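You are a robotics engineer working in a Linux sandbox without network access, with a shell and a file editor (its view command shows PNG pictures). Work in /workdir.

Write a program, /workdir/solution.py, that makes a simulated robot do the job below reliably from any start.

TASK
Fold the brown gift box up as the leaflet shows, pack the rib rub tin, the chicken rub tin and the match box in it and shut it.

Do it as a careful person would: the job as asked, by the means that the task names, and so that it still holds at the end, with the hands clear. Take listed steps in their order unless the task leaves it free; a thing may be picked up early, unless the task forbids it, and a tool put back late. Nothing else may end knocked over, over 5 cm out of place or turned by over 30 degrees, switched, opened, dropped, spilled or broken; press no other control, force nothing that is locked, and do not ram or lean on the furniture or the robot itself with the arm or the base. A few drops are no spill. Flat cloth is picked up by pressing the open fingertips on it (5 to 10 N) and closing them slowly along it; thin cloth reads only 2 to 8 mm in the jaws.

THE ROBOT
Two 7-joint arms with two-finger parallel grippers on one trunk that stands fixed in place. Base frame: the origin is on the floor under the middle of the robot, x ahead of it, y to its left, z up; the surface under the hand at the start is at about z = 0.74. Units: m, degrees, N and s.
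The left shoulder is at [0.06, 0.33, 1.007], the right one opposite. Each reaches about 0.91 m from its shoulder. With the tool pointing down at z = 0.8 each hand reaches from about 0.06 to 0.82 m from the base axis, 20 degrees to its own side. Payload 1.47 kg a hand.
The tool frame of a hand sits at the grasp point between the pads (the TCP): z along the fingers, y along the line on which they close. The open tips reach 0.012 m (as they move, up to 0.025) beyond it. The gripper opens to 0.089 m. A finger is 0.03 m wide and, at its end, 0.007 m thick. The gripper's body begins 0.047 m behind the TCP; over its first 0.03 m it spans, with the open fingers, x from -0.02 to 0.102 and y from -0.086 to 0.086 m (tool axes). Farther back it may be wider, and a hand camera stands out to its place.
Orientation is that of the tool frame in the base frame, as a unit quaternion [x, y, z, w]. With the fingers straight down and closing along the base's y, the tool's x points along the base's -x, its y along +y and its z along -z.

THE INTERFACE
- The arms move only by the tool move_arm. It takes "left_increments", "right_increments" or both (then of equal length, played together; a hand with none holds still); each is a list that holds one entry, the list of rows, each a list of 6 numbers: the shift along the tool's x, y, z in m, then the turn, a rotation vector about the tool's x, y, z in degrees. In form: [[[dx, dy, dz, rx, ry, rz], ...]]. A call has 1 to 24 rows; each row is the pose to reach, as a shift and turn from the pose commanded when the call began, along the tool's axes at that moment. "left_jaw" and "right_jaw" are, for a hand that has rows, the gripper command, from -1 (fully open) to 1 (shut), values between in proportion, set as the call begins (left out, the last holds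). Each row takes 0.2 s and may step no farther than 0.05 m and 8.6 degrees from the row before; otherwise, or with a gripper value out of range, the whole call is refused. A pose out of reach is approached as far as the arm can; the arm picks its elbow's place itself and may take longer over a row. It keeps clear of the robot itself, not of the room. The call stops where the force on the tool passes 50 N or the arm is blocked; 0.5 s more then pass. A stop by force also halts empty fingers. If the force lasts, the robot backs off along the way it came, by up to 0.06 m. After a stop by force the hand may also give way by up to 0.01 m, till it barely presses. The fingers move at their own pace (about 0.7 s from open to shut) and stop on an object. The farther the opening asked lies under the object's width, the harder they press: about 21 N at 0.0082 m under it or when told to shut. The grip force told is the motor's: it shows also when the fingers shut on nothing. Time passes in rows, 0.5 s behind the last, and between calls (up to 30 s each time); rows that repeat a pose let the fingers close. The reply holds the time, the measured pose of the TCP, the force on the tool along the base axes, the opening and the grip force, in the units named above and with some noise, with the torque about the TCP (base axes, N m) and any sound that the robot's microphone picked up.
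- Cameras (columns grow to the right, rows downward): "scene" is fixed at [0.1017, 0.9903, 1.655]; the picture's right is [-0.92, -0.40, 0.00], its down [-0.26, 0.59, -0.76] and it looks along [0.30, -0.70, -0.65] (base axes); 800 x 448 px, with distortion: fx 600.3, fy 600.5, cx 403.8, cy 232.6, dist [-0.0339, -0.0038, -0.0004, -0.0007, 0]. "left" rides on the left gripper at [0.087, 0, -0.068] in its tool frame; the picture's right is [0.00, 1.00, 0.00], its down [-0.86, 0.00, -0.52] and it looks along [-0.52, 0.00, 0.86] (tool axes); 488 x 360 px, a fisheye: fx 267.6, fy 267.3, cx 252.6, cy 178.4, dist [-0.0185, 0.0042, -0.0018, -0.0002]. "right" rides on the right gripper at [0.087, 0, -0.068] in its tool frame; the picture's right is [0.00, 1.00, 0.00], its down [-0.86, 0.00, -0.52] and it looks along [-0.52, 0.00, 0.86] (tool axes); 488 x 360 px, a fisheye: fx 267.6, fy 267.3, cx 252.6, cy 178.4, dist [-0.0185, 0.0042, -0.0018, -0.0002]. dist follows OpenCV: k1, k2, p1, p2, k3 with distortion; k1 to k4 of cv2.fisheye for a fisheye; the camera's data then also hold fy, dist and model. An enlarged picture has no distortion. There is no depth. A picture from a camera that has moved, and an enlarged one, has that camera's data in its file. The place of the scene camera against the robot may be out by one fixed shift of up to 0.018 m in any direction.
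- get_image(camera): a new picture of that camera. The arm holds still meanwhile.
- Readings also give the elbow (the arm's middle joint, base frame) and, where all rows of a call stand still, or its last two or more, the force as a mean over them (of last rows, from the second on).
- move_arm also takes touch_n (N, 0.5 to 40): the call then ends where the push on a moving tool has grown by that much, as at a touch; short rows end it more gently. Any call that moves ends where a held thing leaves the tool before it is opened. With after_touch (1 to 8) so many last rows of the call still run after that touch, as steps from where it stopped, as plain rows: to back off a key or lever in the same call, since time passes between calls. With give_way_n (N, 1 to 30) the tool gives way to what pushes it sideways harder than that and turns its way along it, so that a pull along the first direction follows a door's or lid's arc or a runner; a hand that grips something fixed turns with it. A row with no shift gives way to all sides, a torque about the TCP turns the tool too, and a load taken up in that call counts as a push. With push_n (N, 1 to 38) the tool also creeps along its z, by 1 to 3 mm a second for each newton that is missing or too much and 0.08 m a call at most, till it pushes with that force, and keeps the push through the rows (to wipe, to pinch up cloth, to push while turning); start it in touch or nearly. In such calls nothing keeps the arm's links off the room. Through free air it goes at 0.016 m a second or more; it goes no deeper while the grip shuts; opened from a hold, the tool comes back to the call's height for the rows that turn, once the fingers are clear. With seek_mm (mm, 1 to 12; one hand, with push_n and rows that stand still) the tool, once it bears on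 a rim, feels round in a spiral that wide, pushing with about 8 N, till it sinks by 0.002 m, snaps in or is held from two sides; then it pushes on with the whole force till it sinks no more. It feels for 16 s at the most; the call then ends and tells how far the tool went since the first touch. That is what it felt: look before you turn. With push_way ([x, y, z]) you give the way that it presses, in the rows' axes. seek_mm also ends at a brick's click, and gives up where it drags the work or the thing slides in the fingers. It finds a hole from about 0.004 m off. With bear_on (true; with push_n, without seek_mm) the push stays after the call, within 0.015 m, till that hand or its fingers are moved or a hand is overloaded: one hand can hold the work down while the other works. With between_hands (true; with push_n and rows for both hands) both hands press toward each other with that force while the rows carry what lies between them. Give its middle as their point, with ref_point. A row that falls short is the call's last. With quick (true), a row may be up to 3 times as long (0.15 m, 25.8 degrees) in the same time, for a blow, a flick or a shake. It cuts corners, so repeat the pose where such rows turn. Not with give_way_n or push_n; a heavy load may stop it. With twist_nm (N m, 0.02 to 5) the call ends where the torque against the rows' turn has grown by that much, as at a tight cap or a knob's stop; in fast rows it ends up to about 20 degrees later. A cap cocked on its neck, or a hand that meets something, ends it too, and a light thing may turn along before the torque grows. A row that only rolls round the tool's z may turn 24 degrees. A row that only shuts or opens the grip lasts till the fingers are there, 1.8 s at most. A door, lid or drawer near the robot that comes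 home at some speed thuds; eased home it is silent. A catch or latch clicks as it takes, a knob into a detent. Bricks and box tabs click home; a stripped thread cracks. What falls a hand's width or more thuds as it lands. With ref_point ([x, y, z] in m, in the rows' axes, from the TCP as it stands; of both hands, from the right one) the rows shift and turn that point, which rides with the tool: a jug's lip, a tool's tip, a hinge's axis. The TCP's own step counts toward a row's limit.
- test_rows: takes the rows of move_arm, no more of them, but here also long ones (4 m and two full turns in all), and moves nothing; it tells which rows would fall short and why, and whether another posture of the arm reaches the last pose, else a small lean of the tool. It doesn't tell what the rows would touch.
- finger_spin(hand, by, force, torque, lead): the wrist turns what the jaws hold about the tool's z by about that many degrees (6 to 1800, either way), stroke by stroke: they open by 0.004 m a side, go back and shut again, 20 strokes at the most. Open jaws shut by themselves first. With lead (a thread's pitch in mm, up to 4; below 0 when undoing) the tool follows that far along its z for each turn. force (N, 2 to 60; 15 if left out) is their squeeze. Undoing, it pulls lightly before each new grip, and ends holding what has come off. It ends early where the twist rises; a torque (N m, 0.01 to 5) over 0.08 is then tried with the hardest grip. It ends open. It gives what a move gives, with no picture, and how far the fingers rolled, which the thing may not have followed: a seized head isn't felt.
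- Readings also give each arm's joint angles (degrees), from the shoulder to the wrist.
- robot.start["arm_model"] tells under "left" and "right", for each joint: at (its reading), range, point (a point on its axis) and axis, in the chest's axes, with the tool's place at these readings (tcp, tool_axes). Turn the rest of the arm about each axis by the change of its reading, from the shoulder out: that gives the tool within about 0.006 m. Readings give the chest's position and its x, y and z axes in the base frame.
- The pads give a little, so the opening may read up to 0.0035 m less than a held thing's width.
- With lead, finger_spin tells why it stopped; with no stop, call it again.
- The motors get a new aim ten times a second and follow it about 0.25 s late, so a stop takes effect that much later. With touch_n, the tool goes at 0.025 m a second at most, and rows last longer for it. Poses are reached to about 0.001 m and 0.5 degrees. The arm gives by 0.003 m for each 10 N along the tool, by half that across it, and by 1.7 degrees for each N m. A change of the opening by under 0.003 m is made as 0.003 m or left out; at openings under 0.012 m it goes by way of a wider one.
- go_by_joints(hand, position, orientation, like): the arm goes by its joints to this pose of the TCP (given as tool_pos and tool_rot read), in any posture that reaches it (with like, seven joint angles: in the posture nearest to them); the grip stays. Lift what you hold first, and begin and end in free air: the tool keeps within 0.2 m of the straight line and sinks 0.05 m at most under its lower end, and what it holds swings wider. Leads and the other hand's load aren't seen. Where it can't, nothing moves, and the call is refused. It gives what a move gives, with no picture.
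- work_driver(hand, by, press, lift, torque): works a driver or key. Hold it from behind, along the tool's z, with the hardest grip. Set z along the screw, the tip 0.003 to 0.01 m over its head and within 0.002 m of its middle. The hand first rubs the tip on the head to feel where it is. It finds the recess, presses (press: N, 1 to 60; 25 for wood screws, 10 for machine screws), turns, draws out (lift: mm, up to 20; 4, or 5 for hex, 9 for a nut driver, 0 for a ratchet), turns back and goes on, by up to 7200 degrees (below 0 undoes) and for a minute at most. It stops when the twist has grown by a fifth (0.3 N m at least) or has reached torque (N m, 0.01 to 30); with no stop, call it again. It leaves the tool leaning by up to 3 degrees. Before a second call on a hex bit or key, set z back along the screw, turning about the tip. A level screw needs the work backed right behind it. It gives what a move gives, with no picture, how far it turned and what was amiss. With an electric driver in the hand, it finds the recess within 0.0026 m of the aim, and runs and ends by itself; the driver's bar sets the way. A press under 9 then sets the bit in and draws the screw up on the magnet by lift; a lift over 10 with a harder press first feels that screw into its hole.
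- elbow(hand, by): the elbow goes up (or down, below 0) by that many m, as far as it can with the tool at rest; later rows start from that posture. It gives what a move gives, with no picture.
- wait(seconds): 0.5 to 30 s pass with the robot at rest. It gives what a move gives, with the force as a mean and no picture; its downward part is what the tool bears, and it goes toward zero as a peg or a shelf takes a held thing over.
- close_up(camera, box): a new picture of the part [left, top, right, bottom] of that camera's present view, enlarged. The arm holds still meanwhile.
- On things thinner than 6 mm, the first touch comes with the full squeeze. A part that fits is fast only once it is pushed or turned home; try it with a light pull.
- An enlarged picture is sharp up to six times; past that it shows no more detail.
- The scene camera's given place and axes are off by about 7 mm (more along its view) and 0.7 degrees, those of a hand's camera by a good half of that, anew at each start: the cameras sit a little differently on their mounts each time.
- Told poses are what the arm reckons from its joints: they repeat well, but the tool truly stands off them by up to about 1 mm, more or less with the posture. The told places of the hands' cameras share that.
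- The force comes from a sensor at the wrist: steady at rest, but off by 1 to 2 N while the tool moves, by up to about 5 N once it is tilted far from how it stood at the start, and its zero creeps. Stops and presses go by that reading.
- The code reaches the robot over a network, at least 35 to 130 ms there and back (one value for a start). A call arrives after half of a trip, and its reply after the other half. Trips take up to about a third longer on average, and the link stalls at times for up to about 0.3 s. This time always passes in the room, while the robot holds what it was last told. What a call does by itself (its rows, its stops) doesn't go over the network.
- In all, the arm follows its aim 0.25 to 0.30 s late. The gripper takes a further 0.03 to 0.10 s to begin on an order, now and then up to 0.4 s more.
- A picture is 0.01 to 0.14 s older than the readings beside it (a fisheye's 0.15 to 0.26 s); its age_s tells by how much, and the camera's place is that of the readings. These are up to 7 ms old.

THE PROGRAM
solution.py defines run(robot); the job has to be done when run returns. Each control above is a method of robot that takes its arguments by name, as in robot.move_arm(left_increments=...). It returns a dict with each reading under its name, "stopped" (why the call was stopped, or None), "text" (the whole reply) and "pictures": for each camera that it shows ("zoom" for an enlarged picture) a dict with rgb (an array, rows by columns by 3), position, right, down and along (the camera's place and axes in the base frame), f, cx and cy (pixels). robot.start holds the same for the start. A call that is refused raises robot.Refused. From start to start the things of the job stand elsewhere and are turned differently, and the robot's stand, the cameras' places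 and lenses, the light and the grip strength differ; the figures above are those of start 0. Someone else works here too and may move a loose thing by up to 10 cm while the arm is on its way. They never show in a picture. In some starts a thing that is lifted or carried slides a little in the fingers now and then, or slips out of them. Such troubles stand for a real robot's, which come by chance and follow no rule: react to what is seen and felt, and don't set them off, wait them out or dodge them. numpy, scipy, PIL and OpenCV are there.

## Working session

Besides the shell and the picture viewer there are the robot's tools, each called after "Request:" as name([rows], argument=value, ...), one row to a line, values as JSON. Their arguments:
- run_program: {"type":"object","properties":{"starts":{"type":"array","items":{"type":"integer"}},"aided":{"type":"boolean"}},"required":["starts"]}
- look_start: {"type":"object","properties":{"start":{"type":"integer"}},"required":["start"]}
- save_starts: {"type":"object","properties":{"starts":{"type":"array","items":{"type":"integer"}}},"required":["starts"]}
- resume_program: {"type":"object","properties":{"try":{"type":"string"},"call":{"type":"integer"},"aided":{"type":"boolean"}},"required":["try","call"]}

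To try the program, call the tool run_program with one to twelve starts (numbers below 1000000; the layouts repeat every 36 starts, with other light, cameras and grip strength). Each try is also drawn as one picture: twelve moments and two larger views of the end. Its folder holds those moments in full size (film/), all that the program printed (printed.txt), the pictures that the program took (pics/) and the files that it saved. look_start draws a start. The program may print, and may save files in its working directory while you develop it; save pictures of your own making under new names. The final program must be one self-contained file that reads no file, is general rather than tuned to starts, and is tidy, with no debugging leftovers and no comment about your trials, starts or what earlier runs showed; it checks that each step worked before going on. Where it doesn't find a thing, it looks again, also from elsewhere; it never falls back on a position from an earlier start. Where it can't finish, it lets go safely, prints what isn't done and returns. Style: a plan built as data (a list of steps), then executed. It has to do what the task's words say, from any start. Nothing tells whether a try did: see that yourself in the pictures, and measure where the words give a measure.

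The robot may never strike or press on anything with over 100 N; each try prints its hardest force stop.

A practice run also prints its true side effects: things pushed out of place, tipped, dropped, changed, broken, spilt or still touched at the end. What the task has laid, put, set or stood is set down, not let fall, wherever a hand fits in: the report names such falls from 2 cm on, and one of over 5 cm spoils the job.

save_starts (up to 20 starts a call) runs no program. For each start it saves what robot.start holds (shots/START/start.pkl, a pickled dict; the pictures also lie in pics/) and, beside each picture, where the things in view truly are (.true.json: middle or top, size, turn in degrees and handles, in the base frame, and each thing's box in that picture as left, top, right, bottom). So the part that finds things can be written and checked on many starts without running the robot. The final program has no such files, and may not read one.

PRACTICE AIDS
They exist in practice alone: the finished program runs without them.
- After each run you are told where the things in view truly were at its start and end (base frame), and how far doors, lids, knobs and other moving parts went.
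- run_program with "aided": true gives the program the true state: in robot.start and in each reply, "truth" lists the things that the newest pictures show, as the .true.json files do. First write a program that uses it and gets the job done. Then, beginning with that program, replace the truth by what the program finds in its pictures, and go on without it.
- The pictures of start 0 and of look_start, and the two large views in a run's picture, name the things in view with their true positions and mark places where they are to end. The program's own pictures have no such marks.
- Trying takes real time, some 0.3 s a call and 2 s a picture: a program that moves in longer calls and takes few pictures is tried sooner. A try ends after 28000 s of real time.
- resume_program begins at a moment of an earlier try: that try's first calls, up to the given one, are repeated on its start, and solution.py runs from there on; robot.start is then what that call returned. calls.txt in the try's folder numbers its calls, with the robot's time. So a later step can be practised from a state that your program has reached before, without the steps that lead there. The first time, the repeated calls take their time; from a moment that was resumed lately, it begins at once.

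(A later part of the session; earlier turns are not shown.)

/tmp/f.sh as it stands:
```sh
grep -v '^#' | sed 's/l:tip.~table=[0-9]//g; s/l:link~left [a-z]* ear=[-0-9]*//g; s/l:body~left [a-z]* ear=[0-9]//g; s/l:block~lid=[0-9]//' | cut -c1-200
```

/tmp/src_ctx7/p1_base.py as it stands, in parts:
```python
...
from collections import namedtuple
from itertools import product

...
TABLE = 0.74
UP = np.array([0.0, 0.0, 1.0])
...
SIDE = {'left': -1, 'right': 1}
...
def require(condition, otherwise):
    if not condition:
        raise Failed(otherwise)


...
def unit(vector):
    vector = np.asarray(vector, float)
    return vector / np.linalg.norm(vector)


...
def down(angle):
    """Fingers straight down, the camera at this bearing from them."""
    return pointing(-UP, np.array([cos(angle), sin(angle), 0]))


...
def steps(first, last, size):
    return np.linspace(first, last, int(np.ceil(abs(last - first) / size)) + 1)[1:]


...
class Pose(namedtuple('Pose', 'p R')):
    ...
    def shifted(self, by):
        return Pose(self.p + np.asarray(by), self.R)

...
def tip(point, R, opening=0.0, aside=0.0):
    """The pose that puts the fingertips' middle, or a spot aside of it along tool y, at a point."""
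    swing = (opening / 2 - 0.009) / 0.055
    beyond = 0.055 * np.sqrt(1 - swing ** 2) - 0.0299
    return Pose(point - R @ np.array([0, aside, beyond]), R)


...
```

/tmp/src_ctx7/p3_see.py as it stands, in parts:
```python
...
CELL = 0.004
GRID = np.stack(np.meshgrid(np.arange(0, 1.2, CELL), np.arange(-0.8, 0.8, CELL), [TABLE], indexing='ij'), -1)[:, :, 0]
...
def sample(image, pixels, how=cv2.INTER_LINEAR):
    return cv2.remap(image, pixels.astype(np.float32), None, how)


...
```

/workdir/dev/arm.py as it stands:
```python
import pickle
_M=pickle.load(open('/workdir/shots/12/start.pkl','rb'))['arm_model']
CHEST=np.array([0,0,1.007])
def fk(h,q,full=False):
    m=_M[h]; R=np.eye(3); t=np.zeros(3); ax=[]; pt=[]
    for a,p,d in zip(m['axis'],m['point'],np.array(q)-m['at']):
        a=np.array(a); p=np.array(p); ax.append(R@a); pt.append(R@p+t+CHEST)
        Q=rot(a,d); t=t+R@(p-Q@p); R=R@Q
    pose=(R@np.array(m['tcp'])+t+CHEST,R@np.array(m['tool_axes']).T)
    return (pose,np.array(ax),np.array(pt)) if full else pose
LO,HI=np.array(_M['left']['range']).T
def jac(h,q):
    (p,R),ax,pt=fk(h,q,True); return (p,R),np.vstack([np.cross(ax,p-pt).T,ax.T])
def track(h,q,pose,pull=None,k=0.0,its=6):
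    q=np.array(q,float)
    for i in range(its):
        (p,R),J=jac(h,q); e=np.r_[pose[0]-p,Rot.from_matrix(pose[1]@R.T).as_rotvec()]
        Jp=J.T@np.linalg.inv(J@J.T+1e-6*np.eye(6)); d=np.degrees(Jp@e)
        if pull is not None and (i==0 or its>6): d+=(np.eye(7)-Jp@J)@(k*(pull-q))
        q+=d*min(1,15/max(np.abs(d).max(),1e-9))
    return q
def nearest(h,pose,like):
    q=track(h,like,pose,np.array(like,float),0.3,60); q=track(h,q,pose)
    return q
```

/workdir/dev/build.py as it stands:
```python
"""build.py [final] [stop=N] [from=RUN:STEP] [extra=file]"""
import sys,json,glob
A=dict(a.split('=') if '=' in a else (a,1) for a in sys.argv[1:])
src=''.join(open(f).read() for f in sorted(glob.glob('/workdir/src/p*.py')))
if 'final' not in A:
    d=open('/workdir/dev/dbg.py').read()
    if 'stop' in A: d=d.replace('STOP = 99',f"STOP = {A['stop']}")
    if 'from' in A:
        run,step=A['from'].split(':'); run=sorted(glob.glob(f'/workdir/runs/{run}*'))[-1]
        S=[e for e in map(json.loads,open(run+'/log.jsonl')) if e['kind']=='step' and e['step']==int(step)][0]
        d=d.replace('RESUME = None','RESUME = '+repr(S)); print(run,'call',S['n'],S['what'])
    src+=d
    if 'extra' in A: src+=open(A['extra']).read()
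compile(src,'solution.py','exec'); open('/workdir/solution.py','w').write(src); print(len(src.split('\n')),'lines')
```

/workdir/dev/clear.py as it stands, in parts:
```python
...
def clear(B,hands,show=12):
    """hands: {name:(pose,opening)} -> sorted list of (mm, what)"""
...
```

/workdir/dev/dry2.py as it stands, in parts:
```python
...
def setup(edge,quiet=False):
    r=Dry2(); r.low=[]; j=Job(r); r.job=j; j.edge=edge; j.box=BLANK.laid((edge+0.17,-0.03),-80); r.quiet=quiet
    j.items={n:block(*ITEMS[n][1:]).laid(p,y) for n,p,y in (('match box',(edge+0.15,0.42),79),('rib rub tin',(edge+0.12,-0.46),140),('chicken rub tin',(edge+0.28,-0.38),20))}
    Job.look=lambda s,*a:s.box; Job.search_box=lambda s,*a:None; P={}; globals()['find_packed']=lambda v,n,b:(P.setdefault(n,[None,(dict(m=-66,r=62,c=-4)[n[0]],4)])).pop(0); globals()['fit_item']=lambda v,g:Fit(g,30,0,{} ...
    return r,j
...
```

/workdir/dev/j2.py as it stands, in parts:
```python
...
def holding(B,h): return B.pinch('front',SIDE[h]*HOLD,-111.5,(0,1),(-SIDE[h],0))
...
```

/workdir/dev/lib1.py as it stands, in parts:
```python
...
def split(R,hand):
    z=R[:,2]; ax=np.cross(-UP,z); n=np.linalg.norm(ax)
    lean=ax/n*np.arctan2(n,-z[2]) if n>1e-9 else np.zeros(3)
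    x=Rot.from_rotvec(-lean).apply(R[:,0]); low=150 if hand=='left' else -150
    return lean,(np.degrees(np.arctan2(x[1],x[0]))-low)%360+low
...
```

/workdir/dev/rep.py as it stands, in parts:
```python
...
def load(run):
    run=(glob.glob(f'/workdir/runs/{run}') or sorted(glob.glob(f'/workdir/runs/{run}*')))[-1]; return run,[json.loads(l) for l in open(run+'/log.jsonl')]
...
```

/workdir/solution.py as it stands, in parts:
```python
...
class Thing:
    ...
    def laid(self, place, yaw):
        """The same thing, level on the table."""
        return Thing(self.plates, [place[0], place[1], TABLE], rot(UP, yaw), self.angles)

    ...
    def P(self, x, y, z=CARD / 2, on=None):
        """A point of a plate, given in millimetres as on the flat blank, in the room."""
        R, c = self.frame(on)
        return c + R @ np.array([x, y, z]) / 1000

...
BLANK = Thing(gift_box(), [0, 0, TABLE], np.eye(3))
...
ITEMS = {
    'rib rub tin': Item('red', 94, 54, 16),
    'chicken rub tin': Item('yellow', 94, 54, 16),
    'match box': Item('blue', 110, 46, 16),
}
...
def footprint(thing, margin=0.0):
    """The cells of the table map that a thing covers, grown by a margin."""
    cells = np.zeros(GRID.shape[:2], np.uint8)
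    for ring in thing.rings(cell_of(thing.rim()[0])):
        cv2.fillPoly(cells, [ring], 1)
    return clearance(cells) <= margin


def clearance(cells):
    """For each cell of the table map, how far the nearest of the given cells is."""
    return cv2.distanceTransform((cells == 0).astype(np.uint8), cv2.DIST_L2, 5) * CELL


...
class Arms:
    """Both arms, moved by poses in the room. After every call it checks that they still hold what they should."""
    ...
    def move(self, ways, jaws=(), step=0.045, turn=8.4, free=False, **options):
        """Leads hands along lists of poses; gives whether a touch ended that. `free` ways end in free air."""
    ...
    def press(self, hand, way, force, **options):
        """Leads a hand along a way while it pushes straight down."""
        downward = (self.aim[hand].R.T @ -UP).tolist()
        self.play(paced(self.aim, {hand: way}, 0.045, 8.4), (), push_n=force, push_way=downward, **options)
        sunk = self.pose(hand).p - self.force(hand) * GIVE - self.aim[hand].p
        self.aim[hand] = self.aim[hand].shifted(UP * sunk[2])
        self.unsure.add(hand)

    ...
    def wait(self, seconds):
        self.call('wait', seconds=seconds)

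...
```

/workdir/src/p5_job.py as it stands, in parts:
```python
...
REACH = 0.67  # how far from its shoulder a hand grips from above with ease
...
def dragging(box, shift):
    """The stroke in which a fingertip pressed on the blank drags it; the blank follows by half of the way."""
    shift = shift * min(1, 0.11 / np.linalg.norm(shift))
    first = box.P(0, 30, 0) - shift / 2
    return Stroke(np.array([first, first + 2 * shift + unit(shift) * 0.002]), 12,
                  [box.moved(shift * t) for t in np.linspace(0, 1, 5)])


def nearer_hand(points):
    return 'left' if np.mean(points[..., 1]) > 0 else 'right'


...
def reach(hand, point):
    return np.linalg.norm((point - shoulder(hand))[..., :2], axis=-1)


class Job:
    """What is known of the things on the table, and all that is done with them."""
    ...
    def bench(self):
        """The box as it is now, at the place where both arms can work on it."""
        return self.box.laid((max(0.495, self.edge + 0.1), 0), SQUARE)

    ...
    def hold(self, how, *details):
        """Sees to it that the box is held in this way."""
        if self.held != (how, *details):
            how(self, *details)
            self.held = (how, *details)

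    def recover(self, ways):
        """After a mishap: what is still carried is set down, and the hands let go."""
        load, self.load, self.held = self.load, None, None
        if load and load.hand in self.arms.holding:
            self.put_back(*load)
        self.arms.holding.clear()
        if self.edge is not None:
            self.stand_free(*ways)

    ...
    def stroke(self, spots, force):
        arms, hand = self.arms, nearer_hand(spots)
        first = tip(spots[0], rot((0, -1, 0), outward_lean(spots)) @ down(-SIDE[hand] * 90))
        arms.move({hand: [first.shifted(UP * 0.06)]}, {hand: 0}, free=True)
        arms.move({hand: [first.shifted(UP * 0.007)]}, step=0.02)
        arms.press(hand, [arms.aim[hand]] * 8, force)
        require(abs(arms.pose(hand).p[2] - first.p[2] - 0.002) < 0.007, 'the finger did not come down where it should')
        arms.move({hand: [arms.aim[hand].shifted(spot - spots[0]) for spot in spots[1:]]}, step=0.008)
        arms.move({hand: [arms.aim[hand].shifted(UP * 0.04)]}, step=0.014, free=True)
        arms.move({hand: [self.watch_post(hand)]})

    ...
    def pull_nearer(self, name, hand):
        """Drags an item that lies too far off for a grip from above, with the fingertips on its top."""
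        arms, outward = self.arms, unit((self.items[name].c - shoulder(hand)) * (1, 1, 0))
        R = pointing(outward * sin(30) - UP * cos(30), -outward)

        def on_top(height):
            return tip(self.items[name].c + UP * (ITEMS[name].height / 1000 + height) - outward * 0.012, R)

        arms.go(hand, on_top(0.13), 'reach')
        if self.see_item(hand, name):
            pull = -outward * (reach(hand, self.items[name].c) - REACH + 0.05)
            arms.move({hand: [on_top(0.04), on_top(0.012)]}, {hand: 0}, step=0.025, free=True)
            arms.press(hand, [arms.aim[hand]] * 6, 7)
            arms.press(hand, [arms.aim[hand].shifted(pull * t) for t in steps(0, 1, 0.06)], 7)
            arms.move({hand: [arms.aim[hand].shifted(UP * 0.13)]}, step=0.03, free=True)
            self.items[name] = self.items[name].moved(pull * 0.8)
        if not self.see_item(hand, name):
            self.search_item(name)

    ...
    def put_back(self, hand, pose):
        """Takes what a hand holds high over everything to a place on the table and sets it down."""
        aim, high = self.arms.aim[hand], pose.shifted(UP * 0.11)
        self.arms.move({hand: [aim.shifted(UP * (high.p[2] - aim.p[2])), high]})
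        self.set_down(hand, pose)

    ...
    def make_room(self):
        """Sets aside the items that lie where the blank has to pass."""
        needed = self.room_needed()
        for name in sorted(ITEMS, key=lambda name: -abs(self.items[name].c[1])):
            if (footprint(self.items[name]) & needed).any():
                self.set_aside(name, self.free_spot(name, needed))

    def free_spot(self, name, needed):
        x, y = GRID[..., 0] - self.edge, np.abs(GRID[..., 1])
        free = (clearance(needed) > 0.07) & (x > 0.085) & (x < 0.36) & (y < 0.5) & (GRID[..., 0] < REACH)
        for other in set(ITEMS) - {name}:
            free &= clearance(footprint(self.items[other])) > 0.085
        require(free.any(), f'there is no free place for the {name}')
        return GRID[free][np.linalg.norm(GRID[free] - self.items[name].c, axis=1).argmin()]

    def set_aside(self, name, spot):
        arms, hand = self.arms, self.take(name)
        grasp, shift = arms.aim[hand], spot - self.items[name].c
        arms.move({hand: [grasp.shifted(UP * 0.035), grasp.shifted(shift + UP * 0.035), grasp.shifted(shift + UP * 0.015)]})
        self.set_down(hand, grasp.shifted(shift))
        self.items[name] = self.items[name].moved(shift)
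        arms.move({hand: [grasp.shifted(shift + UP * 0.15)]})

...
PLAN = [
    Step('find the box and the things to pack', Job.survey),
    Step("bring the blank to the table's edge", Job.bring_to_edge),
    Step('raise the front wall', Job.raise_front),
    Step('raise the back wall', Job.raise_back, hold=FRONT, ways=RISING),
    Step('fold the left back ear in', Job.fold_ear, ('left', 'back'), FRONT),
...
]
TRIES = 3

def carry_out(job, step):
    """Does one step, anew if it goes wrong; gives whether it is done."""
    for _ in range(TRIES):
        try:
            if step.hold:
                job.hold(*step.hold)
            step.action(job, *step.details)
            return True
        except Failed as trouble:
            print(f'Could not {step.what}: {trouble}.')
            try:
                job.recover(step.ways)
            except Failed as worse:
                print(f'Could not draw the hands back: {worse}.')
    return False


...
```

```bash
cd /workdir; ls runs/043_start18 | head -20; ls runs | tail -30; grep -n "step=" dev/e1[0-4].py dev/j*.py | head -20
cat > /tmp/ext.py <<'E'
exec(open('/workdir/dev/plan.py').read().split("if __name__")[0])
ims=[]
for s in (0,5,18,23,30,19):
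    p=pickle.load(open(f'/workdir/shots/{s}/start.pkl','rb'))['pictures']['scene']; A=np.column_stack([p[a] for a in ('right','down','along')])
    r=(GRID-p['position'])@A; u=r[...,:2]/r[...,2:]; q=(u**2).sum(-1,keepdims=True); u=u*(1+p['dist'][0]*q)*p['f']+(p['cx'],p['cy'])
    im=sample(p['rgb'],u).copy()
    for y in (-0.6,-0.5,0,0.5,0.6): im[:,int((y+0.8)/CELL)]=(255,255,0)
    for x in (0.2,0.4,0.6,0.8): im[int(x/CELL)]=(255,255,0)
    ims.append(im[::-1,::-1])
cv2.imwrite('/tmp/a.png',np.vstack([np.hstack(ims[:3]),np.hstack(ims[3:])])[...,::-1])
E
python3 /tmp/ext.py
```

```text
calls.txt
film
film.png
log.jsonl
pics
printed.txt
solution.py
033_start23
033_start28
033_start29
033_start3
033_start30
033_start33
033_start34
034_start12
035_start12
036_start12
037_start19
037_start2
037_start23
037_start30
038_start19
038_start23
039_start23
040_start10
040_start19
040_start23
040_start24
040_start32
040_start6
041_start23
042_start23
043_start18
043_start19
043_start23
043_start30
043_start34
dev/e10.py:32:        g.move(right=[T(B.P(40,y,z))]*2,step=0.008); st(y)
dev/e10.py:33:    g.move(right=[T(B.P(40,-130,30))],step=0.01); st('rel90')
dev/e11.py:14:    l,r=pair(c,0,0.746); g.move(left=[l],right=[r],step=0.02); st('near')
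dev/e11.py:25:    l,r=pair(c,4.3,0.76); g.move(left=[l],right=[r],step=0.01); st('up')
dev/e12.py:16:        l,r=pair(c,0,0.746); g.move(left=[l],right=[r],step=0.02)
dev/e12.py:18:        l,r=pair(c,0,z); g.move(left=[l]*3,right=[r]*3,step=0.003); st(z)
dev/e12.py:27:        l,r=pair(c,0,0.76); g.move(left=[l],right=[r],step=0.01); st('up')
dev/e13.py:17:        l,r=pair(c,0,z+0.009); g.move(left=[l],right=[r],step=0.02)
dev/e13.py:18:        l,r=pair(c,0,z); g.move(left=[l]*3,right=[r]*3,step=0.003); st(z)
dev/e13.py:27:        l,r=pair(c,0,0.76); g.move(left=[l],right=[r],step=0.01); st('up')
dev/j1.py:23:        g.move(ways([pair(0,0.007)]),step=0.025,tag='near')
dev/j1.py:28:        g.move(ways([pair(1,0.05)]),step=0.02,tag='up',free=True)
dev/j1.py:46:        g.move({'right':[hook(-141,30),hook(-141,-22)]},step=0.03,jaws=dict(right=opening),tag='hook')
dev/j1.py:48:        g.move({'right':[hook(-126,-22),hook(-122,-5),hook(-117,10),W(57)]},step=0.007,tag='lift'); g.angles('lifted')
dev/j1.py:65:        g.move({'left':[back(wing(H),0.06),wing(H)]},step=0.025,jaws=dict(left=0.05),tag='onto wing'); g.grip(left=0); g.angles('wing')
dev/j1.py:92:        g.move({h:[back(P,0.06),P]},jaws={h:0.03},step=0.03,tag='onto hold',free=True); g.grip(**{h:0}); s.observe('held')
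dev/j1.py:108:        g.move({h:[start]},step=0.02,tag='under'); s.B=B; s.still=False
dev/j1.py:114:        g.move({h:[F(92,120,33,0.06),F(73,104,30,0.06)]},step=0.012,jaws={h:0.06},tag='over'); g.angles('60')
dev/j1.py:115:        g.move({h:[F(62,79,30,0.06)]},step=0.008,tag='over'); g.angles('90'); s.shot()
dev/j1.py:117:            g.move({h:[F(X,z,lean,now)]},step=0.007,jaws={h:now},tag='roll'); g.angles(f'{X},{z}')
```

View /tmp/a.png

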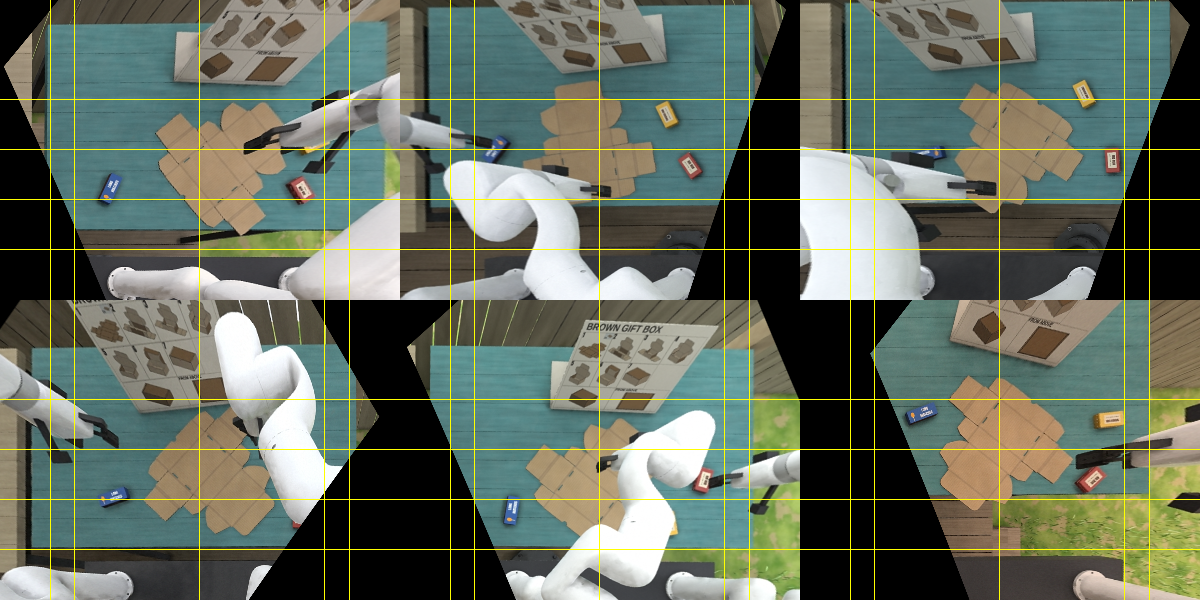

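```bash
cd /workdir; cp -r src /tmp/src_ctx8; python3 - <<'E'
import re
f='/workdir/src/p5_job.py'; s=open(f).read()
def rep(a,b):
    global s
    assert s.count(a)==1,(s.count(a),a); s=s.replace(a,b)
rep('''            if (footprint(self.items[name]) & needed).any():
                self.set_aside(name, self.free_spot(name, needed))

    def free_spot(self, name, needed):
        x, y = GRID[..., 0] - self.edge, np.abs(GRID[..., 1])
        free = (clearance(needed) > 0.07) & (x > 0.085) & (x < 0.36) & (y < 0.5) & (GRID[..., 0] < REACH)
        for other in set(ITEMS) - {name}:
            free &= clearance(footprint(self.items[other])) > 0.085
        require(free.any(), f'there is no free place for the {name}')
        return GRID[free][np.linalg.norm(GRID[free] - self.items[name].c, axis=1).argmin()]
''','''            if (footprint(self.items[name]) & needed).any():
                spot = self.free_spot(name, needed)
                if np.linalg.norm(spot - self.items[name].c) > 0.02:
                    self.set_aside(name, spot)

    def free_spot(self, name, needed):
        """The place within the nearer hand's reach where an item is least in the way."""
        place = self.items[name].c
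        hand = nearer_hand(place)
        x, y, far = GRID[..., 0] - self.edge, -SIDE[hand] * GRID[..., 1], reach(hand, GRID)
        free = (x > 0.085) & (x < 0.36) & (y > 0.1) & (y < 0.52) & (far > 0.28) & (far < REACH - 0.05)
        for other in set(ITEMS) - {name}:
            free &= clearance(footprint(self.items[other])) > 0.085
        require(free.any(), f'there is no free place for the {name}')
        merit = np.minimum(clearance(needed), 0.12) - 0.1 * np.linalg.norm(GRID - place, axis=-1)
        return GRID[free][merit[free].argmax()]
''')
rep('''        load, self.load, self.held = self.load, None, None
        if load and load.hand in self.arms.holding:
            self.put_back(*load)
        self.arms.holding.clear()
''','''        if self.load and self.load.hand in self.arms.holding:
            self.put_back(*self.load)
        self.load = self.held = None
        self.arms.holding.clear()
''')
rep('''        self.arms.move({hand: [aim.shifted(UP * (high.p[2] - aim.p[2])), high]})
''','''        with suppress(Failed):
            self.arms.move({hand: [aim.shifted(UP * (high.p[2] - aim.p[2]))]})
        self.arms.move({hand: [high]})
''')
rep('''    for _ in range(TRIES):
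        try:
            if step.hold:
                job.hold(*step.hold)
            step.action(job, *step.details)
            return True
        except Failed as trouble:
            print(f'Could not {step.what}: {trouble}.')
            try:
                job.recover(step.ways)
            except Failed as worse:
                print(f'Could not draw the hands back: {worse}.')
    return False
''','''    for again in range(TRIES):
        try:
            if again:
                job.recover(step.ways)
            if step.hold:
                job.hold(*step.hold)
            step.action(job, *step.details)
            return True
        except Failed as trouble:
            print(f'Could not {step.what}: {trouble}.')
    with suppress(Failed):
        job.recover(step.ways)
    return False
''')
rep('TRIES = 3','TRIES = 4')
open(f,'w').write(s)
f='/workdir/src/p1_base.py'; s=open(f).read()
rep('from itertools import product','from contextlib import suppress\nfrom itertools import product')
open(f,'w').write(s)
E
python3 dev/plan.py | cut -c1-200
cat > /tmp/x1.py <<'E'

def run(robot):
    arms = Arms(robot); job = Job(robot); job.arms = arms
    def box():
        arms.wait(0.5); t = robot.get_image(camera='scene')['truth']; t = [u for u in t if u['name'] == 'brown gift box'][0]
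        return np.array([*t['centre'][:2], TABLE]), t['yaw']
    hand = 'left'
    for force, step in ((12, 0.005), (7, 0.005), (12, 0.003), (20, 0.004), (7, 0.008)):
        for d in ((0.04, -0.07), (-0.04, 0.07), (0.08, 0), (-0.08, 0)):
            c, yaw = box(); d = np.array([*d, 0]); B = BLANK.laid(c, yaw); spot = B.P(0, 30, 0) - d / 4
            first = tip(spot, down(90))
            try:
                arms.move({hand: [first.shifted(UP * 0.03)]}, {hand: 0}, free=True)
                arms.move({hand: [first.shifted(UP * 0.007)]}, step=0.02)
                arms.press(hand, [arms.aim[hand]] * 8, force)
                arms.move({hand: [arms.aim[hand].shifted(d)]}, step=step); F = arms.force(hand); note = ''
            except Failed as e: note = str(e)[:40]; F = arms.force(hand)
            arms.move({hand: [arms.aim[hand].shifted(UP * 0.03)]}, step=0.014, free=True)
            c2, yaw2 = box(); m = c2 - c
            print(force, step, d[:2], 'follow %.2f side %.0f turn %.0f' % (m @ d / (d @ d), np.cross(unit(d), m)[2] * 1000, yaw2 - yaw), F.round(), note)
E
python3 dev/build.py final; cat /tmp/x1.py >> solution.py; grep -n "^13[0-2]" runs/043_start18/calls.txt | cut -c1-150
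```

```text
0 0.28 [ 0.52 -0.04] -140 L50 d106 | 2.4 3 | r112 m102 0.09s
1 0.28 [0.49 0.01] -80 R-10 d64 | 2.2 3 | r170 m109 0.04s
2 0.31 [ 0.56 -0.05] -152 d42 L50 R12 d33 | 3.8 5 | m218 0.20s
3 0.35 [ 0.48 -0.06] -87 d110!-4 d31 | 1.2 2 | m201 0.01s
4 0.27 [0.56 0.08] -55 d95 R-35 d34 | 3.2 4 | r220 c115 0.17s
5 0.38 [0.58 0.04] -82 R-8 d24 | 1.2 2 | r82 0.04s
6 0.27 [ 0.58 -0.03] -157 d90 L50 R17 d32 | 4.6 7 | c70 0.22s
7 0.35 [0.44 0.02] -85 L-5 d94 | 2.0 2 | r160 m86 0.04s
8 0.28 [ 0.52 -0.09] -65 d67 R-25 d56 | 3.0 3 | m117 0.12s
9 0.27 [ 0.43 -0.02] -84 R-6 d110 | 2.4 4 | m177 0.04s
10 0.38 [ 0.61 -0.11] -21 d42 R-50 L-15 d68 | 4.4 5 | m283 0.23s
11 0.27 [0.47 0.13] -92 d53 | 1.0 1 | r132 c253 0.01s
12 0.32 [ 0.54 -0.05] -94 d110 | 1.8 2 | c78 0.01s
13 0.27 [0.51 0.06] -120 d42 L30 | 2.6 3 | r168 c132 0.12s
14 0.28 [0.52 0.1 ] -99 d30 L9 d22 | 2.6 3 | c254 0.07s
15 0.37 [0.55 0.07] -58 R-32 d48 | 2.4 3 | r167 c259 0.09s
16 0.38 [0.59 0.12] -140 L50 d109 | 3.2 4 | r173 c316 m226 0.09s
17 0.27 [0.48 0.1 ] -98 L8 d31 | 2.0 2 | r211 c176 0.04s
18 0.38 [ 0.61 -0.05] 56 d30 R-50 L-30 R-30 L-36 d37 | 6.2 7 | m178 0.41s
19 0.42 [0.63 0.01] 51 R-30 d67 R-15 d30 L-30 R-50 L-16 d48 | 6.8 8 | r131 m201 0.54s
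20 0.32 [ 0.58 -0.07] -69 d67 R-21 d54 | 3.0 3 | m193 0.11s
21 0.26 [ 0.47 -0.04] -71 R-15 d110!-0 d47 | 3.6 4 | c170 m230 0.06s
22 0.23 [ 0.47 -0.05] -104 d110 R14 d38 | 3.2 4 | c188 0.07s
23 0.22 [ 0.51 -0.04] 137 d85 L15 R30 d30 R30 L30 L28 d86 | 8.4 10 | c164 m160 0.53s
24 0.27 [ 0.5  -0.01] 39 R-30 L-30 L-30 R-30 R-9 d110!-3 d50 | 7.4 9 | c115 m88 0.36s
25 0.32 [0.56 0.07] -128 d30 L38 d27 | 3.4 4 | r177 0.18s
26 0.23 [ 0.48 -0.09] -95 d110 R5 d95 | 3.2 4 | c90 m187 0.07s
27 0.22 [ 0.42 -0.  ] -99 R9 d101 | 2.6 3 | c209 m147 0.04s
28 0.22 [0.47 0.11] -76 d60 R-14 d17 | 3.0 3 | r208 c183 0.07s
29 0.22 [0.39 0.  ] -90 d110 | 1.6 2 | c187 m91 0.01s
30 0.22 [0.46 0.02] -128 d30 L38 d83 | 4.2 5 | c143 m159 0.17s
31 0.32 [0.57 0.03] -61 d67 R-29 d44 | 3.4 4 | r209 c84 m150 0.12s
32 0.26 [0.56 0.03] -16 d90 R-50 R-15 R-9 d110 d53 | 5.4 6 | c129 m118 0.27s
33 0.38 [0.53 0.09] -100 L10 d49 | 2.0 2 | r103 c251 0.04s
34 0.22 [ 0.42 -0.03] 159 R30 R30 L30 R21 d25 | 6.0 8 | m243 0.31s
35 0.32 [ 0.5  -0.01] -65 R-15 R-10 d49 | 3.2 4 | c206 m133 0.10s
1451 lines
130:130 197.2 s get_image
131:131 197.3 s get_image
132:132 200.2 s move_arm
```

Request:
resume_program(try="043_start18", call=131, aided=true)

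```text
start 18: the program ran to its end; ended at 430 s after 184 calls; force stops 2, the hardest at 50 N; side effects: none; picture: runs/044_start18/film.png
truly, at the start (base frame, m): brown gift box middle [0.654, -0.082, 0.741], turned 56.0 degrees; rib rub tin middle [0.54, -0.448, 0.748], turned -176.0 degrees; brown gift box inside top [0.65, -0.079, 0.743], turned 56.0 degrees; chicken rub tin middle [0.798, -0.337, 0.748], turned -154.0 degrees; match box middle [0.562, 0.278, 0.748], turned 104.0 degrees; brown gift box tuck flap middle [0.402, 0.086, 0.741], turned to -0.0 degrees (shut 90.0, open 0.0); brown gift box right lid wing middle [0.552, 0.136, 0.741], turned to 0.0 degrees (shut 90.0, open 0.0); brown gift box lid middle [0.484, 0.032, 0.741], turned to 0.0 degrees (shut 90.0, open 0.0); brown gift box left back ear middle [0.494, -0.138, 0.741], turned to 0.0 degrees (shut 90.0, open 0.0); brown gift box left inner wall middle [0.53, -0.268, 0.741], turned to 0.0 degrees (shut 90.0, open 0.0); brown gift box left wall top middle [0.551, -0.236, 0.741], turned to 0.0 degrees (shut 90.0, open 0.0); brown gift box back wall middle [0.568, -0.025, 0.741], turned to -0.0 degrees (shut 90.0, open 0.0); brown gift box left lid wing middle [0.414, -0.072, 0.741], turned to 0.0 degrees (shut 90.0, open 0.0); brown gift box right back ear middle [0.644, 0.087, 0.741], turned to 0.0 degrees (shut 90.0, open 0.0); brown gift box left outer wall middle [0.573, -0.202, 0.741], turned to 0.0 degrees (shut 90.0, open 0.0); brown gift box left front ear middle [0.664, -0.25, 0.741], turned to -0.0 degrees (shut 90.0, open 0.0)
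truly, at the end (base frame, m): brown gift box middle [0.486, 0.05, 0.741], turned -87.0 degrees; rib rub tin middle [0.54, -0.448, 0.748], turned -176.0 degrees; brown gift box inside top [0.49, 0.05, 0.743], turned -87.0 degrees; chicken rub tin middle [0.798, -0.337, 0.748], turned -154.0 degrees; match box middle [0.544, 0.495, 0.748], turned 103.0 degrees; brown gift box back wall middle [0.589, 0.055, 0.741], turned to -0.0 degrees (shut 90.0, open 0.0); brown gift box front wall middle [0.383, 0.044, 0.742], turned to 0.1 degrees (shut 90.0, open 0.0); brown gift box left outer wall middle [0.478, 0.195, 0.742], turned to 0.0 degrees (shut 90.0, open 0.0); brown gift box right outer wall middle [0.493, -0.095, 0.742], turned to 0.0 degrees (shut 90.0, open 0.0); brown gift box left back ear middle [0.58, 0.19, 0.742], turned to 0.2 degrees (shut 90.0, open 0.0); brown gift box right back ear middle [0.594, -0.08, 0.742], turned to 0.2 degrees (shut 90.0, open 0.0); brown gift box left front ear middle [0.377, 0.179, 0.742], turned to 0.2 degrees (shut 90.0, open 0.0); brown gift box right front ear middle [0.391, -0.091, 0.742], turned to 0.2 degrees (shut 90.0, open 0.0); brown gift box left wall top middle [0.475, 0.234, 0.742], turned to 0.0 degrees (shut 90.0, open 0.0); brown gift box right wall top middle [0.496, -0.135, 0.742], turned to -0.0 degrees (shut 90.0, open 0.0); brown gift box lid middle [0.69, 0.061, 0.741], turned to -0.0 degrees (shut 90.0, open 0.0)
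truly, parts that move: brown gift box tuck flap turns from 90 (shut) to 0 (open) degrees: -0 at the start, -0 to -0 on the way, 0 at the end; brown gift box right lid wing turns from 90 (shut) to 0 (open) degrees: 0 at the start, 0 to 0.2 on the way, 0.2 at the end; brown gift box lid turns from 90 (shut) to 0 (open) degrees: 0 at the start, 0 to 0 on the way, -0 at the end; brown gift box left back ear turns from 90 (shut) to 0 (open) degrees: 0 at the start, 0 to 0.2 on the way, 0.2 at the end; brown gift box left inner wall turns from 90 (shut) to 0 (open) degrees: 0 at the start, 0 to 0 on the way, -0 at the end; brown gift box left wall top turns from 90 (shut) to 0 (open) degrees: 0 at the start, 0 to 0 on the way, 0 at the end; brown gift box back wall turns from 90 (shut) to 0 (open) degrees: -0 at the start, -0 to -0 on the way, -0 at the end; brown gift box left lid wing turns from 90 (shut) to 0 (open) degrees: 0 at the start, -0.1 to 0.2 on the way, 0.2 at the end
12 0.005 [ 0.04 -0.07] follow 0.62 side 3 turn 0 [-2.  5. 12.] 
12 0.005 [-0.04  0.07] follow 0.53 side -2 turn 0 [ 0. -4. 10.] 
12 0.005 [0.08 0.  ] follow 0.60 side -2 turn 0 [-5. -0. 12.] 
12 0.005 [-0.08  0.  ] follow 0.54 side 3 turn 0 [3. 1. 9.] 
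7 0.005 [ 0.04 -0.07] follow 0.60 side 1 turn 1 [-2.  4. 11.] 
7 0.005 [-0.04  0.07] follow 0.49 side -3 turn -1 [ 1. -3.  6.] 
7 0.005 [0.08 0.  ] follow 0.50 side -1 turn 0 [-4.  0.  9.] 
7 0.005 [-0.08  0.  ] follow 0.51 side 3 turn 1 [ 2.  2. 11.] 
12 0.003 [ 0.04 -0.07] follow 0.62 side 3 turn 0 [-2.  5. 13.] 
12 0.003 [-0.04  0.07] follow 0.47 side -2 turn -1 [ 1. -3. 10.] 
12 0.003 [0.08 0.  ] follow 0.60 side -3 turn 1 [-3.  0.  6.] 
12 0.003 [-0.08  0.  ] follow 0.48 side 3 turn 0 [4. 0. 9.] 
20 0.004 [ 0.04 -0.07] follow 0.66 side 5 turn 0 [-1.  1.  2.] the arm was stopped in row 21 (left hand
20 0.004 [-0.04  0.07] follow 0.50 side -1 turn 0 [ 1. -6. 16.] 
20 0.004 [0.08 0.  ] follow 0.14 side -2 turn 0 [-0.  1.  1.] the arm was stopped in row 6 (left hand)
20 0.004 [-0.08  0.  ] follow 0.55 side 3 turn 1 [ 5.  1. 15.] 
7 0.008 [ 0.04 -0.07] follow 0.52 side 0 turn 0 [-3.  4. 11.] 
7 0.008 [-0.04  0.07] follow 0.49 side -2 turn 0 [ 1. -2.  6.] 
7 0.008 [0.08 0.  ] follow 0.53 side -1 turn 0 [-4. -0. 10.] 
7 0.008 [-0.08  0.  ] follow 0.46 side 3 turn 0 [3. 1. 6.]
```

```bash
cd /workdir; cat dev/clear.py; sed -n 1,80p dev/dry2.py; cat dev/f.sh
```

```text
exec(open('/workdir/dev/lib1.py').read()); exec(open('/workdir/dev/model.py').read())
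def _samples(poly,d=5):
    poly=np.array(poly,float); pts=[]
    for a,b in zip(poly,np.roll(poly,-1,0)):
        n=int(np.linalg.norm(b-a)/2.5)+1; pts+=[a+(b-a)*t for t in np.arange(n)/n]
    c=poly.astype(np.float32)
    pts+=[(x,y) for x in np.arange(poly[:,0].min(),poly[:,0].max(),d) for y in np.arange(poly[:,1].min(),poly[:,1].max(),d) if cv2.pointPolygonTest(c,(float(x),float(y)),False)>0]
    p=np.array(pts); return np.c_[p,np.full(len(p),1.4)]/1000
SAMP={n:_samples(v[3]) for n,v in PANELS.items()}
def parts(o):
    o=o*1000; zt=tipz(o/1000)*1000; L=[]
    for s,nm in ((1,'+'),(-1,'-')):
        L.append(('tip'+nm,'b',(0,s*(o/2+3.15),zt-21),(16,3.15,21)))
        L.append(('tip'+nm,'b',(0,s*(o/2+9.3),zt-26),(8.5,3,18)))
        L.append(('link','c',(0,s*(o/2+8),zt-44),(0,s*(o/2+26),zt-61),7.5))
        L.append(('link','c',(0,s*(o/2+28),zt-63),(0,s*(o/2+31),zt-80),9))
        L.append(('link','c',(0,s*(o/2+31),zt-80),(0,s*35,-91),9))
        for x in (-9,9): L.append(('link','c',(x,s*(o/2+11),zt-46),(x,s*20,-76),6))
    L+=[('body','b',(0,0,-56),(22,30,9)),('body','b',(0,0,-80),(30,45,15)),('body','b',(0,0,-122),(37,52,28)),('block','b',(-48,0,-125),(12,25,25)),
        ('cam','c',(90,0,-76),(90,0,-76),24),('cam','c',(37,0,-130),(87,0,-78),7),('wrist','c',(0,0,-190),(0,0,-250),47)]
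    return L
def sdf(part,q):
    if part[1]=='b':
        d=np.abs(q-part[2])-part[3]; return np.linalg.norm(np.maximum(d,0),axis=1)+np.minimum(d.max(1),0)
    a,b=np.array(part[2],float),np.array(part[3],float); ab=b-a; t=np.clip((q-a)@ab/max(ab@ab,1e-9),0,1)
    return np.linalg.norm(q-a-t[:,None]*ab,axis=1)-part[4]
_S=np.array([v for v in np.ndindex(3,3,3)],float)-1
def skin(o):
    out=[]
    for p in parts(o):
        if p[1]=='b': out.append((p[0],np.array(p[2])+_S*p[3]))
        else:
            u=_S[np.abs(_S).sum(1)>0]; u=u/np.linalg.norm(u,axis=1)[:,None]
            out.append((p[0],np.vstack([np.array(p[2])+(np.array(p[3])-p[2])*t+u*p[4] for t in (0,.5,1)])))
    return out
def clear(B,hands,show=12):
    """hands: {name:(pose,opening)} -> sorted list of (mm, what)"""
    res={}
    W={n:(lambda R,c:SAMP[n]@R.T+c)(*B.frame(n)) for n in PANELS} if B else {}
    def put(k,d): res[k]=min(res.get(k,1e9),d)
    for h,((p,R),o) in hands.items():
        for n,w in W.items():
            q=(w-p)@R*1000
            if np.linalg.norm(q-[0,0,-100],axis=1).min()>230: continue
            for part in parts(o): put((h[0]+':'+part[0],n),sdf(part,q).min()-1.4)
        for nm,q in skin(o):
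            w=q/1000@R.T+p; put((h[0]+':'+nm,'table'),(w[:,2].min()-0.74)*1000)
            for h2,((p2,R2),o2) in hands.items():
                if h2>h:
                    for part in parts(o2): put((h[0]+':'+nm,h2[0]+':'+part[0]),sdf(part,(w-p2)@R2*1000).min())
    return sorted((d,k) for k,d in res.items() if d<show)
def say(tag,B,hands,show=12,skip=()):
    print(tag,'; '.join(f'{a}~{b} {d:.0f}' for d,(a,b) in clear(B,hands,show) if not any(s[0] in a and s[1] in b for s in skip)))
"""Kinematic stand-in for the robot: postures and clearances of the plan. usage: dry2.py edge first last [best tags]"""
import sys,pickle
for f in ('p1_base','p2_model','p3_see','p4_arms','p5_job'): exec(open(f'/workdir/src/{f}.py').read())
Rot=Rotation; np.set_printoptions(precision=2,suppress=True,linewidth=200)
def tipz(o): return 0.055*np.sqrt(1-((o/2-0.009)/0.055)**2)-0.0299
_c=open('/workdir/dev/clear.py').read().split('\n',1)[1].replace("SAMP={n:_samples(v[3]) for n,v in PANELS.items()}","PANELS=BLANK.plates; SAMP={n:_samples(v.outline*1000) for n,v in PANELS.items()}")
exec(_c); exec(open('/workdir/dev/arm.py').read())
def between(a,b,t): return Pose(*a).toward(Pose(*b),t)
def apart(a,b): return Pose(*a).gap(Pose(*b))[1]
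_d=open('/workdir/dev/dry.py').read(); _d=_d[_d.index('def links'):].replace('s.job.B if s.job and getattr(s.job,\'still\',True) else None','s.job.box if s.moving else None').replace('s.job.B','s.job.box'); exec(_d)
class Dry2(Dry):
    moving=False
    def name(s):
        f=sys._getframe()
        while not (f.f_code.co_name in vars(Job) and f.f_code.co_name!='hold'): f=f.f_back
        s.tag=f.f_code.co_name[:12]+f':{f.f_lineno}'
    def move_arm(s,**k):
        s.name(); r=Dry.move_arm(s,**k)
        if k.get('touch_n')==4 and len(k.get('left_increments',k.get('right_increments'))[0])<24: r['stopped']='stopped in row 1 as was asked'
        if k.get('push_n')==15: r['text']='click click'
        return r
    def go_by_joints(s,**k): s.name(); s.tag=s.tag+' '+[n for n,v in POSTURES.items() if list(v)==k['like']][0]; return Dry.go_by_joints(s,**k)
    def check(s,res,B=None):
        Dry.check(s,res,B); e=s.job.edge
        for h in HANDS:
            p,R=fk(h,s.q[h]); W=np.vstack([q/1000@R.T+p for _,q in skin(s.o[h])]); rad=np.zeros(len(W))
            for n,a,b,r in links(h,s.q[h]): W=np.vstack([W,np.linspace(a,b,6)]); rad=np.r_[rad,[r]*6]
            z=W[:,2]-TABLE; d=(e+0.49+0.8*np.clip(z,0,0.3)-W[:,0])*0.78-rad; k=f'{h[0]}~leaflet'; res[k]=min(res.get(k,1e9),d[z<0.33].min()*1000 if (z<0.33).any() else 1e9)
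            s.low+=[(s.tag,*w[:2]) for w,r in zip(W,rad) if w[2]-r<TABLE+0.024]
def setup(edge,quiet=False):
    r=Dry2(); r.low=[]; j=Job(r); r.job=j; j.edge=edge; j.box=BLANK.laid((edge+0.17,-0.03),-80); r.quiet=quiet
    j.items={n:block(*ITEMS[n][1:]).laid(p,y) for n,p,y in (('match box',(edge+0.15,0.42),79),('rib rub tin',(edge+0.12,-0.46),140),('chicken rub tin',(edge+0.28,-0.38),20))}
    Job.look=lambda s,*a:s.box; Job.search_box=lambda s,*a:None; P={}; globals()['find_packed']=lambda v,n,b:(P.setdefault(n,[None,(dict(m=-66,r=62,c=-4)[n[0]],4)])).pop(0); globals()['fit_item']=lambda v,g:Fit(g,30,0,{}); Job.survey=lambda s:s.look_round(); Arms.views=lambda s,h=HANDS:[]; globals()['left_behind']=lambda *a:False; Job.see_item=lambda s,*a:True; Arms.has=lambda s,*a:None
    return r,j
if __name__=='__main__':
    r,j=setup(float(sys.argv[1])); a,b=int(sys.argv[2]),int(sys.argv[3]); only='-q' in sys.argv; r.moving='-m' in sys.argv
    _rep=r.report
    def rep(hs,worst,res):
        if only and min([w[0] for w in worst.values()])>=15 and min(res.values(),default=99)>=r.show: return
        _rep(hs,worst,res)
    r.report=rep
    for i,st in enumerate(PLAN[:b]):
        r.quiet=i<a
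        if i==a: r.runs=[]
        if i>=a: print('##',i,st.what)
        if st.hold: j.hold(*st.hold)
        getattr(j,st.action.__name__)(*st.details)
    r.quiet=False; print('time',r.t)
    best(r.runs,[t for t,*_ in r.runs if any(t.endswith(' '+w) for w in sys.argv[4:])])
cut -c1-200 | sed -E 's/[lr]:tip.~table=-?[0-9]+//g; s/[lr]:link~(left|right) (front|back) ear=-?[0-9]//g; s/[lr]:block~lid=7//; s/[lr]:link~(left|right) (outer|top|inner)=4//g' | grep -E '!J|=|Error|line'
```

```bash
cd /workdir; python3 - <<'E'
f='/workdir/src/p5_job.py'; s=open(f).read()
def rep(a,b):
    global s
    assert s.count(a)==1,(s.count(a),a); s=s.replace(a,b)
rep("unit(shift) * 0.002]), 12,","unit(shift) * 0.002]), 6,")
rep("for spot in spots[1:]]}, step=0.008)","for spot in spots[1:]]}, step=0.007)")
rep("np.minimum(clearance(needed), 0.12) - 0.1 *","np.minimum(clearance(needed), 0.105) - 0.2 *")
open(f,'w').write(s)
E
cat > /tmp/low.py <<'E'
exec(open('/workdir/dev/dry2.py').read().split("if __name__")[0])
r,j=setup(0.3); r.quiet=True
for i,st in enumerate(PLAN):
    if i==3: r.low=[]
    if st.hold: j.hold(*st.hold)
    getattr(j,st.action.__name__)(*st.details)
import collections
D=collections.defaultdict(list)
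for t,x,y in r.low: D[t.split(':')[0]].append((x-j.bench.c[0],y))
for t,v in D.items(): v=np.array(v); print(t,v.min(0),v.max(0))
E
python3 /tmp/low.py 2>&1 | tail -20
```

```text
(no output)
```

```bash
cd /workdir; sed -n '/^def links/,$p' dev/dry.py | head -70
```

```text
def links(h,q):
    (p,R),ax,pt=fk(h,q,True)
    return [('upper',pt[1],pt[2],0.06),('fore',pt[3],pt[4],0.055),('j6',pt[4],pt[4]+(p-R[:,2]*0.247-pt[4]),0.05),('hand',p-R[:,2]*0.25,p-R[:,2]*0.11,0.047)]
def seg(a,b,c,d):
    t=np.linspace(0,1,9)[:,None]; P=a+(b-a)*t; cd=d-c; u=np.clip((P-c)@cd/max(cd@cd,1e-9),0,1)[:,None]
    return np.linalg.norm(P-c-u*cd,axis=1).min()
def margin(h,q):
    m=np.minimum(q-LO,HI-q); m[3]=min(m[3],160-q[3]+10); return m.min(),int(m.argmin())+1
class Dry:
    dry=True
    class Refused(Exception): pass
    def __init__(s,q=None,show=8):
        s.q=q or {h:np.array([27,-3,3,119,0,64,-150.]) for h in HANDS}; s.o={h:0.0889 for h in HANDS}; s.t=0; s.tag=''; s.job=None; s.show=show; s.runs=[]; s.cur={}; s.quiet=False
        s.start=s.reply()
    def reply(s):
        r=dict(stopped=None,text='',time=s.t)
        for h in HANDS:
            p,R=fk(h,s.q[h]); r.update({h+'_tool_pos':p,h+'_tool_rot':Rot.from_matrix(R).as_quat(),h+'_contact_force':np.zeros(3),h+'_opening':max(s.o[h],0.003),h+'_joint angles':s.q[h].copy()})
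        return r
    def check(s,res,B=None):
        L={h:links(h,s.q[h]) for h in HANDS}
        def put(k,d): res[k]=min(res.get(k,1e9),d)
        for n,a,b,r in L['left']:
            for m,c,d,r2 in L['right']: put(f'l:{n}~r:{m}',(seg(a,b,c,d)-r-r2)*1000-10)
        for h in HANDS:
            for n,a,b,r in L[h]:
                put(f'{h[0]}:{n}~table',(min(a[2],b[2])-r-0.74)*1000-10); put(f'{h[0]}:{n}~y',(0.66-max(abs(a[1]),abs(b[1]))-r)*1000)
                if B is not None and n!='hand':
                    for pn in ('lid','flap','left wing','right wing'):
                        Rr,c=B.frame(pn); w=SAMP[pn][::7]@Rr.T+c; ab=b-a; u=np.clip((w-a)@ab/(ab@ab),0,1)[:,None]
                        put(f'{h[0]}:{n}~{pn}',(np.linalg.norm(w-a-u*ab,axis=1).min()-r)*1000)
        for d,(a,b) in clear(B,{h:(fk(h,s.q[h]),s.o[h]) for h in HANDS},s.show):
            if 'tip' not in a or b=='table' or ':' in b: put(a+'~'+b,d)
    def report(s,hs,worst,res):
        if s.quiet: return
        print(f'{s.t:5.0f} {s.tag:12s}',' '.join(f'{h[0]}{np.round(s.q[h]).astype(int).tolist()}'+(f' !J{worst[h][1]}:{worst[h][0]:.0f}' if worst[h][0]<15 else '') for h in hs),' '.join(f'{k}={d:.0f}' for k,d in sorted(res.items(),key=lambda e:e[1])[:5] if d<s.show))
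    def move_arm(s,**k):
        hs=[h for h in HANDS if h+'_increments' in k]; base={h:fk(h,s.q[h]) for h in hs}; worst={h:(999,0) for h in hs}; res={}
        for h in hs:
            if h+'_jaw' in k: s.o[h]=(1-k[h+'_jaw'])/2*0.0889
        n=len(k[hs[0]+'_increments'][0]); assert 1<=n<=24
        for i in range(n):
            for h in hs:
                row=np.array(k[h+'_increments'][0][i]); p,R=base[h]; pose=(p+R@row[:3],R@Rot.from_rotvec(row[3:],degrees=True).as_matrix())
                now=fk(h,s.q[h]); assert np.linalg.norm(now[0]-pose[0])<=0.0501*(3 if k.get('quick') else 1) and apart(now,pose)<=(24 if np.abs(row[:5]).max()<1e-3 else 8.61),(s.tag,h,i)
                s.q[h]=track(h,track(h,s.q[h],between(now,pose,0.5),its=2),pose,its=4); worst[h]=min(worst[h],margin(h,s.q[h]))
                if h in s.cur: s.cur[h][-1].append(pose)
            if not s.quiet and (i%3==2 or i==n-1): s.check(res,s.job.B if s.job and getattr(s.job,'still',True) else None)
        s.t+=0.2*n+0.6
        if s.tag!='grip': s.report(hs,worst,res)
        return s.reply()
    def go_by_joints(s,hand,position,orientation,like):
        h=hand; pose=(np.array(position),Rot.from_quat(orientation).as_matrix()); q0=s.q[h].copy(); q=nearest(h,pose,like); res={}
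        for t in np.linspace(0,1,10)[1:]:
            s.q[h]=q0+(q-q0)*t
            if not s.quiet: s.check(res,s.job.B if s.job else None)
        s.t+=0.7+np.abs(q-q0).max()/50; s.report([h],{h:margin(h,q)},res)
        s.cur[h]=(s.tag,h,q.copy(),[pose]); s.runs.append(s.cur[h]); return s.reply()
    def wait(s,seconds): s.t+=seconds; return s.reply()
def swivels(h,q):
    """Postures that share the tool pose of q."""
    pose=fk(h,q); out=[]
    for sg in (1,-1):
        c=q.copy(); last=None
        for i in range(22):
            n=np.linalg.svd(jac(h,c)[1])[2][-1]
            n=n*(np.sign(n@last) if last is not None else sg); last=n; c=track(h,c+n*14,pose,its=3)
            if margin(h,c)[0]<0: break
            out.append(c)
    return [q]+out
```

```bash
cd /workdir; sed -i 's/    if i==3: r.low=\[\]/    if i==3: r.low=[]; r.quiet=False; r.report=lambda *a:None/' /tmp/low.py; time python3 /tmp/low.py 2>&1 | tail -20; sed -i 's/^\(.*\)s.quiet=False$/&/' dev/dry.py
```

```text
raise_back [0.   0.22] [0.06 0.31]
fold_ear [-0.12 -0.28] [0.12 0.28]
hold_ears [-0.02  0.07] [0.03 0.14]
draw_back [-0.02  0.08] [0.02 0.13]
stand_by [-0.02  0.09] [0.02 0.12]
roll_side [-0.06 -0.31] [0.02 0.31]
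hold_side [-0.02  0.09] [0.02 0.12]
take [-0.13 -0.5 ] [0.13 0.48]
set_down [-0.02 -0.04] [0.01 0.05]
push_along [-0.01 -0.03] [0.02 0.04]
real	0m13.270s
user	0m13.414s
sys	0m0.058s
```

```bash
cd /workdir; python3 - <<'E'
f='/workdir/src/p5_job.py'; s=open(f).read()
def rep(a,b):
    global s
    assert s.count(a)==1,(s.count(a),a); s=s.replace(a,b)
rep('''            arms.press(hand, [arms.aim[hand]] * 6, 7)
            arms.press(hand, [arms.aim[hand].shifted(pull * t) for t in steps(0, 1, 0.06)], 7)
''','''            arms.press(hand, [arms.aim[hand]] * 10, 5)
            arms.move({hand: [arms.aim[hand].shifted(pull)]}, step=0.007)
''')
open(f,'w').write(s)
E
python3 dev/build.py
```

```text
1512 lines
```

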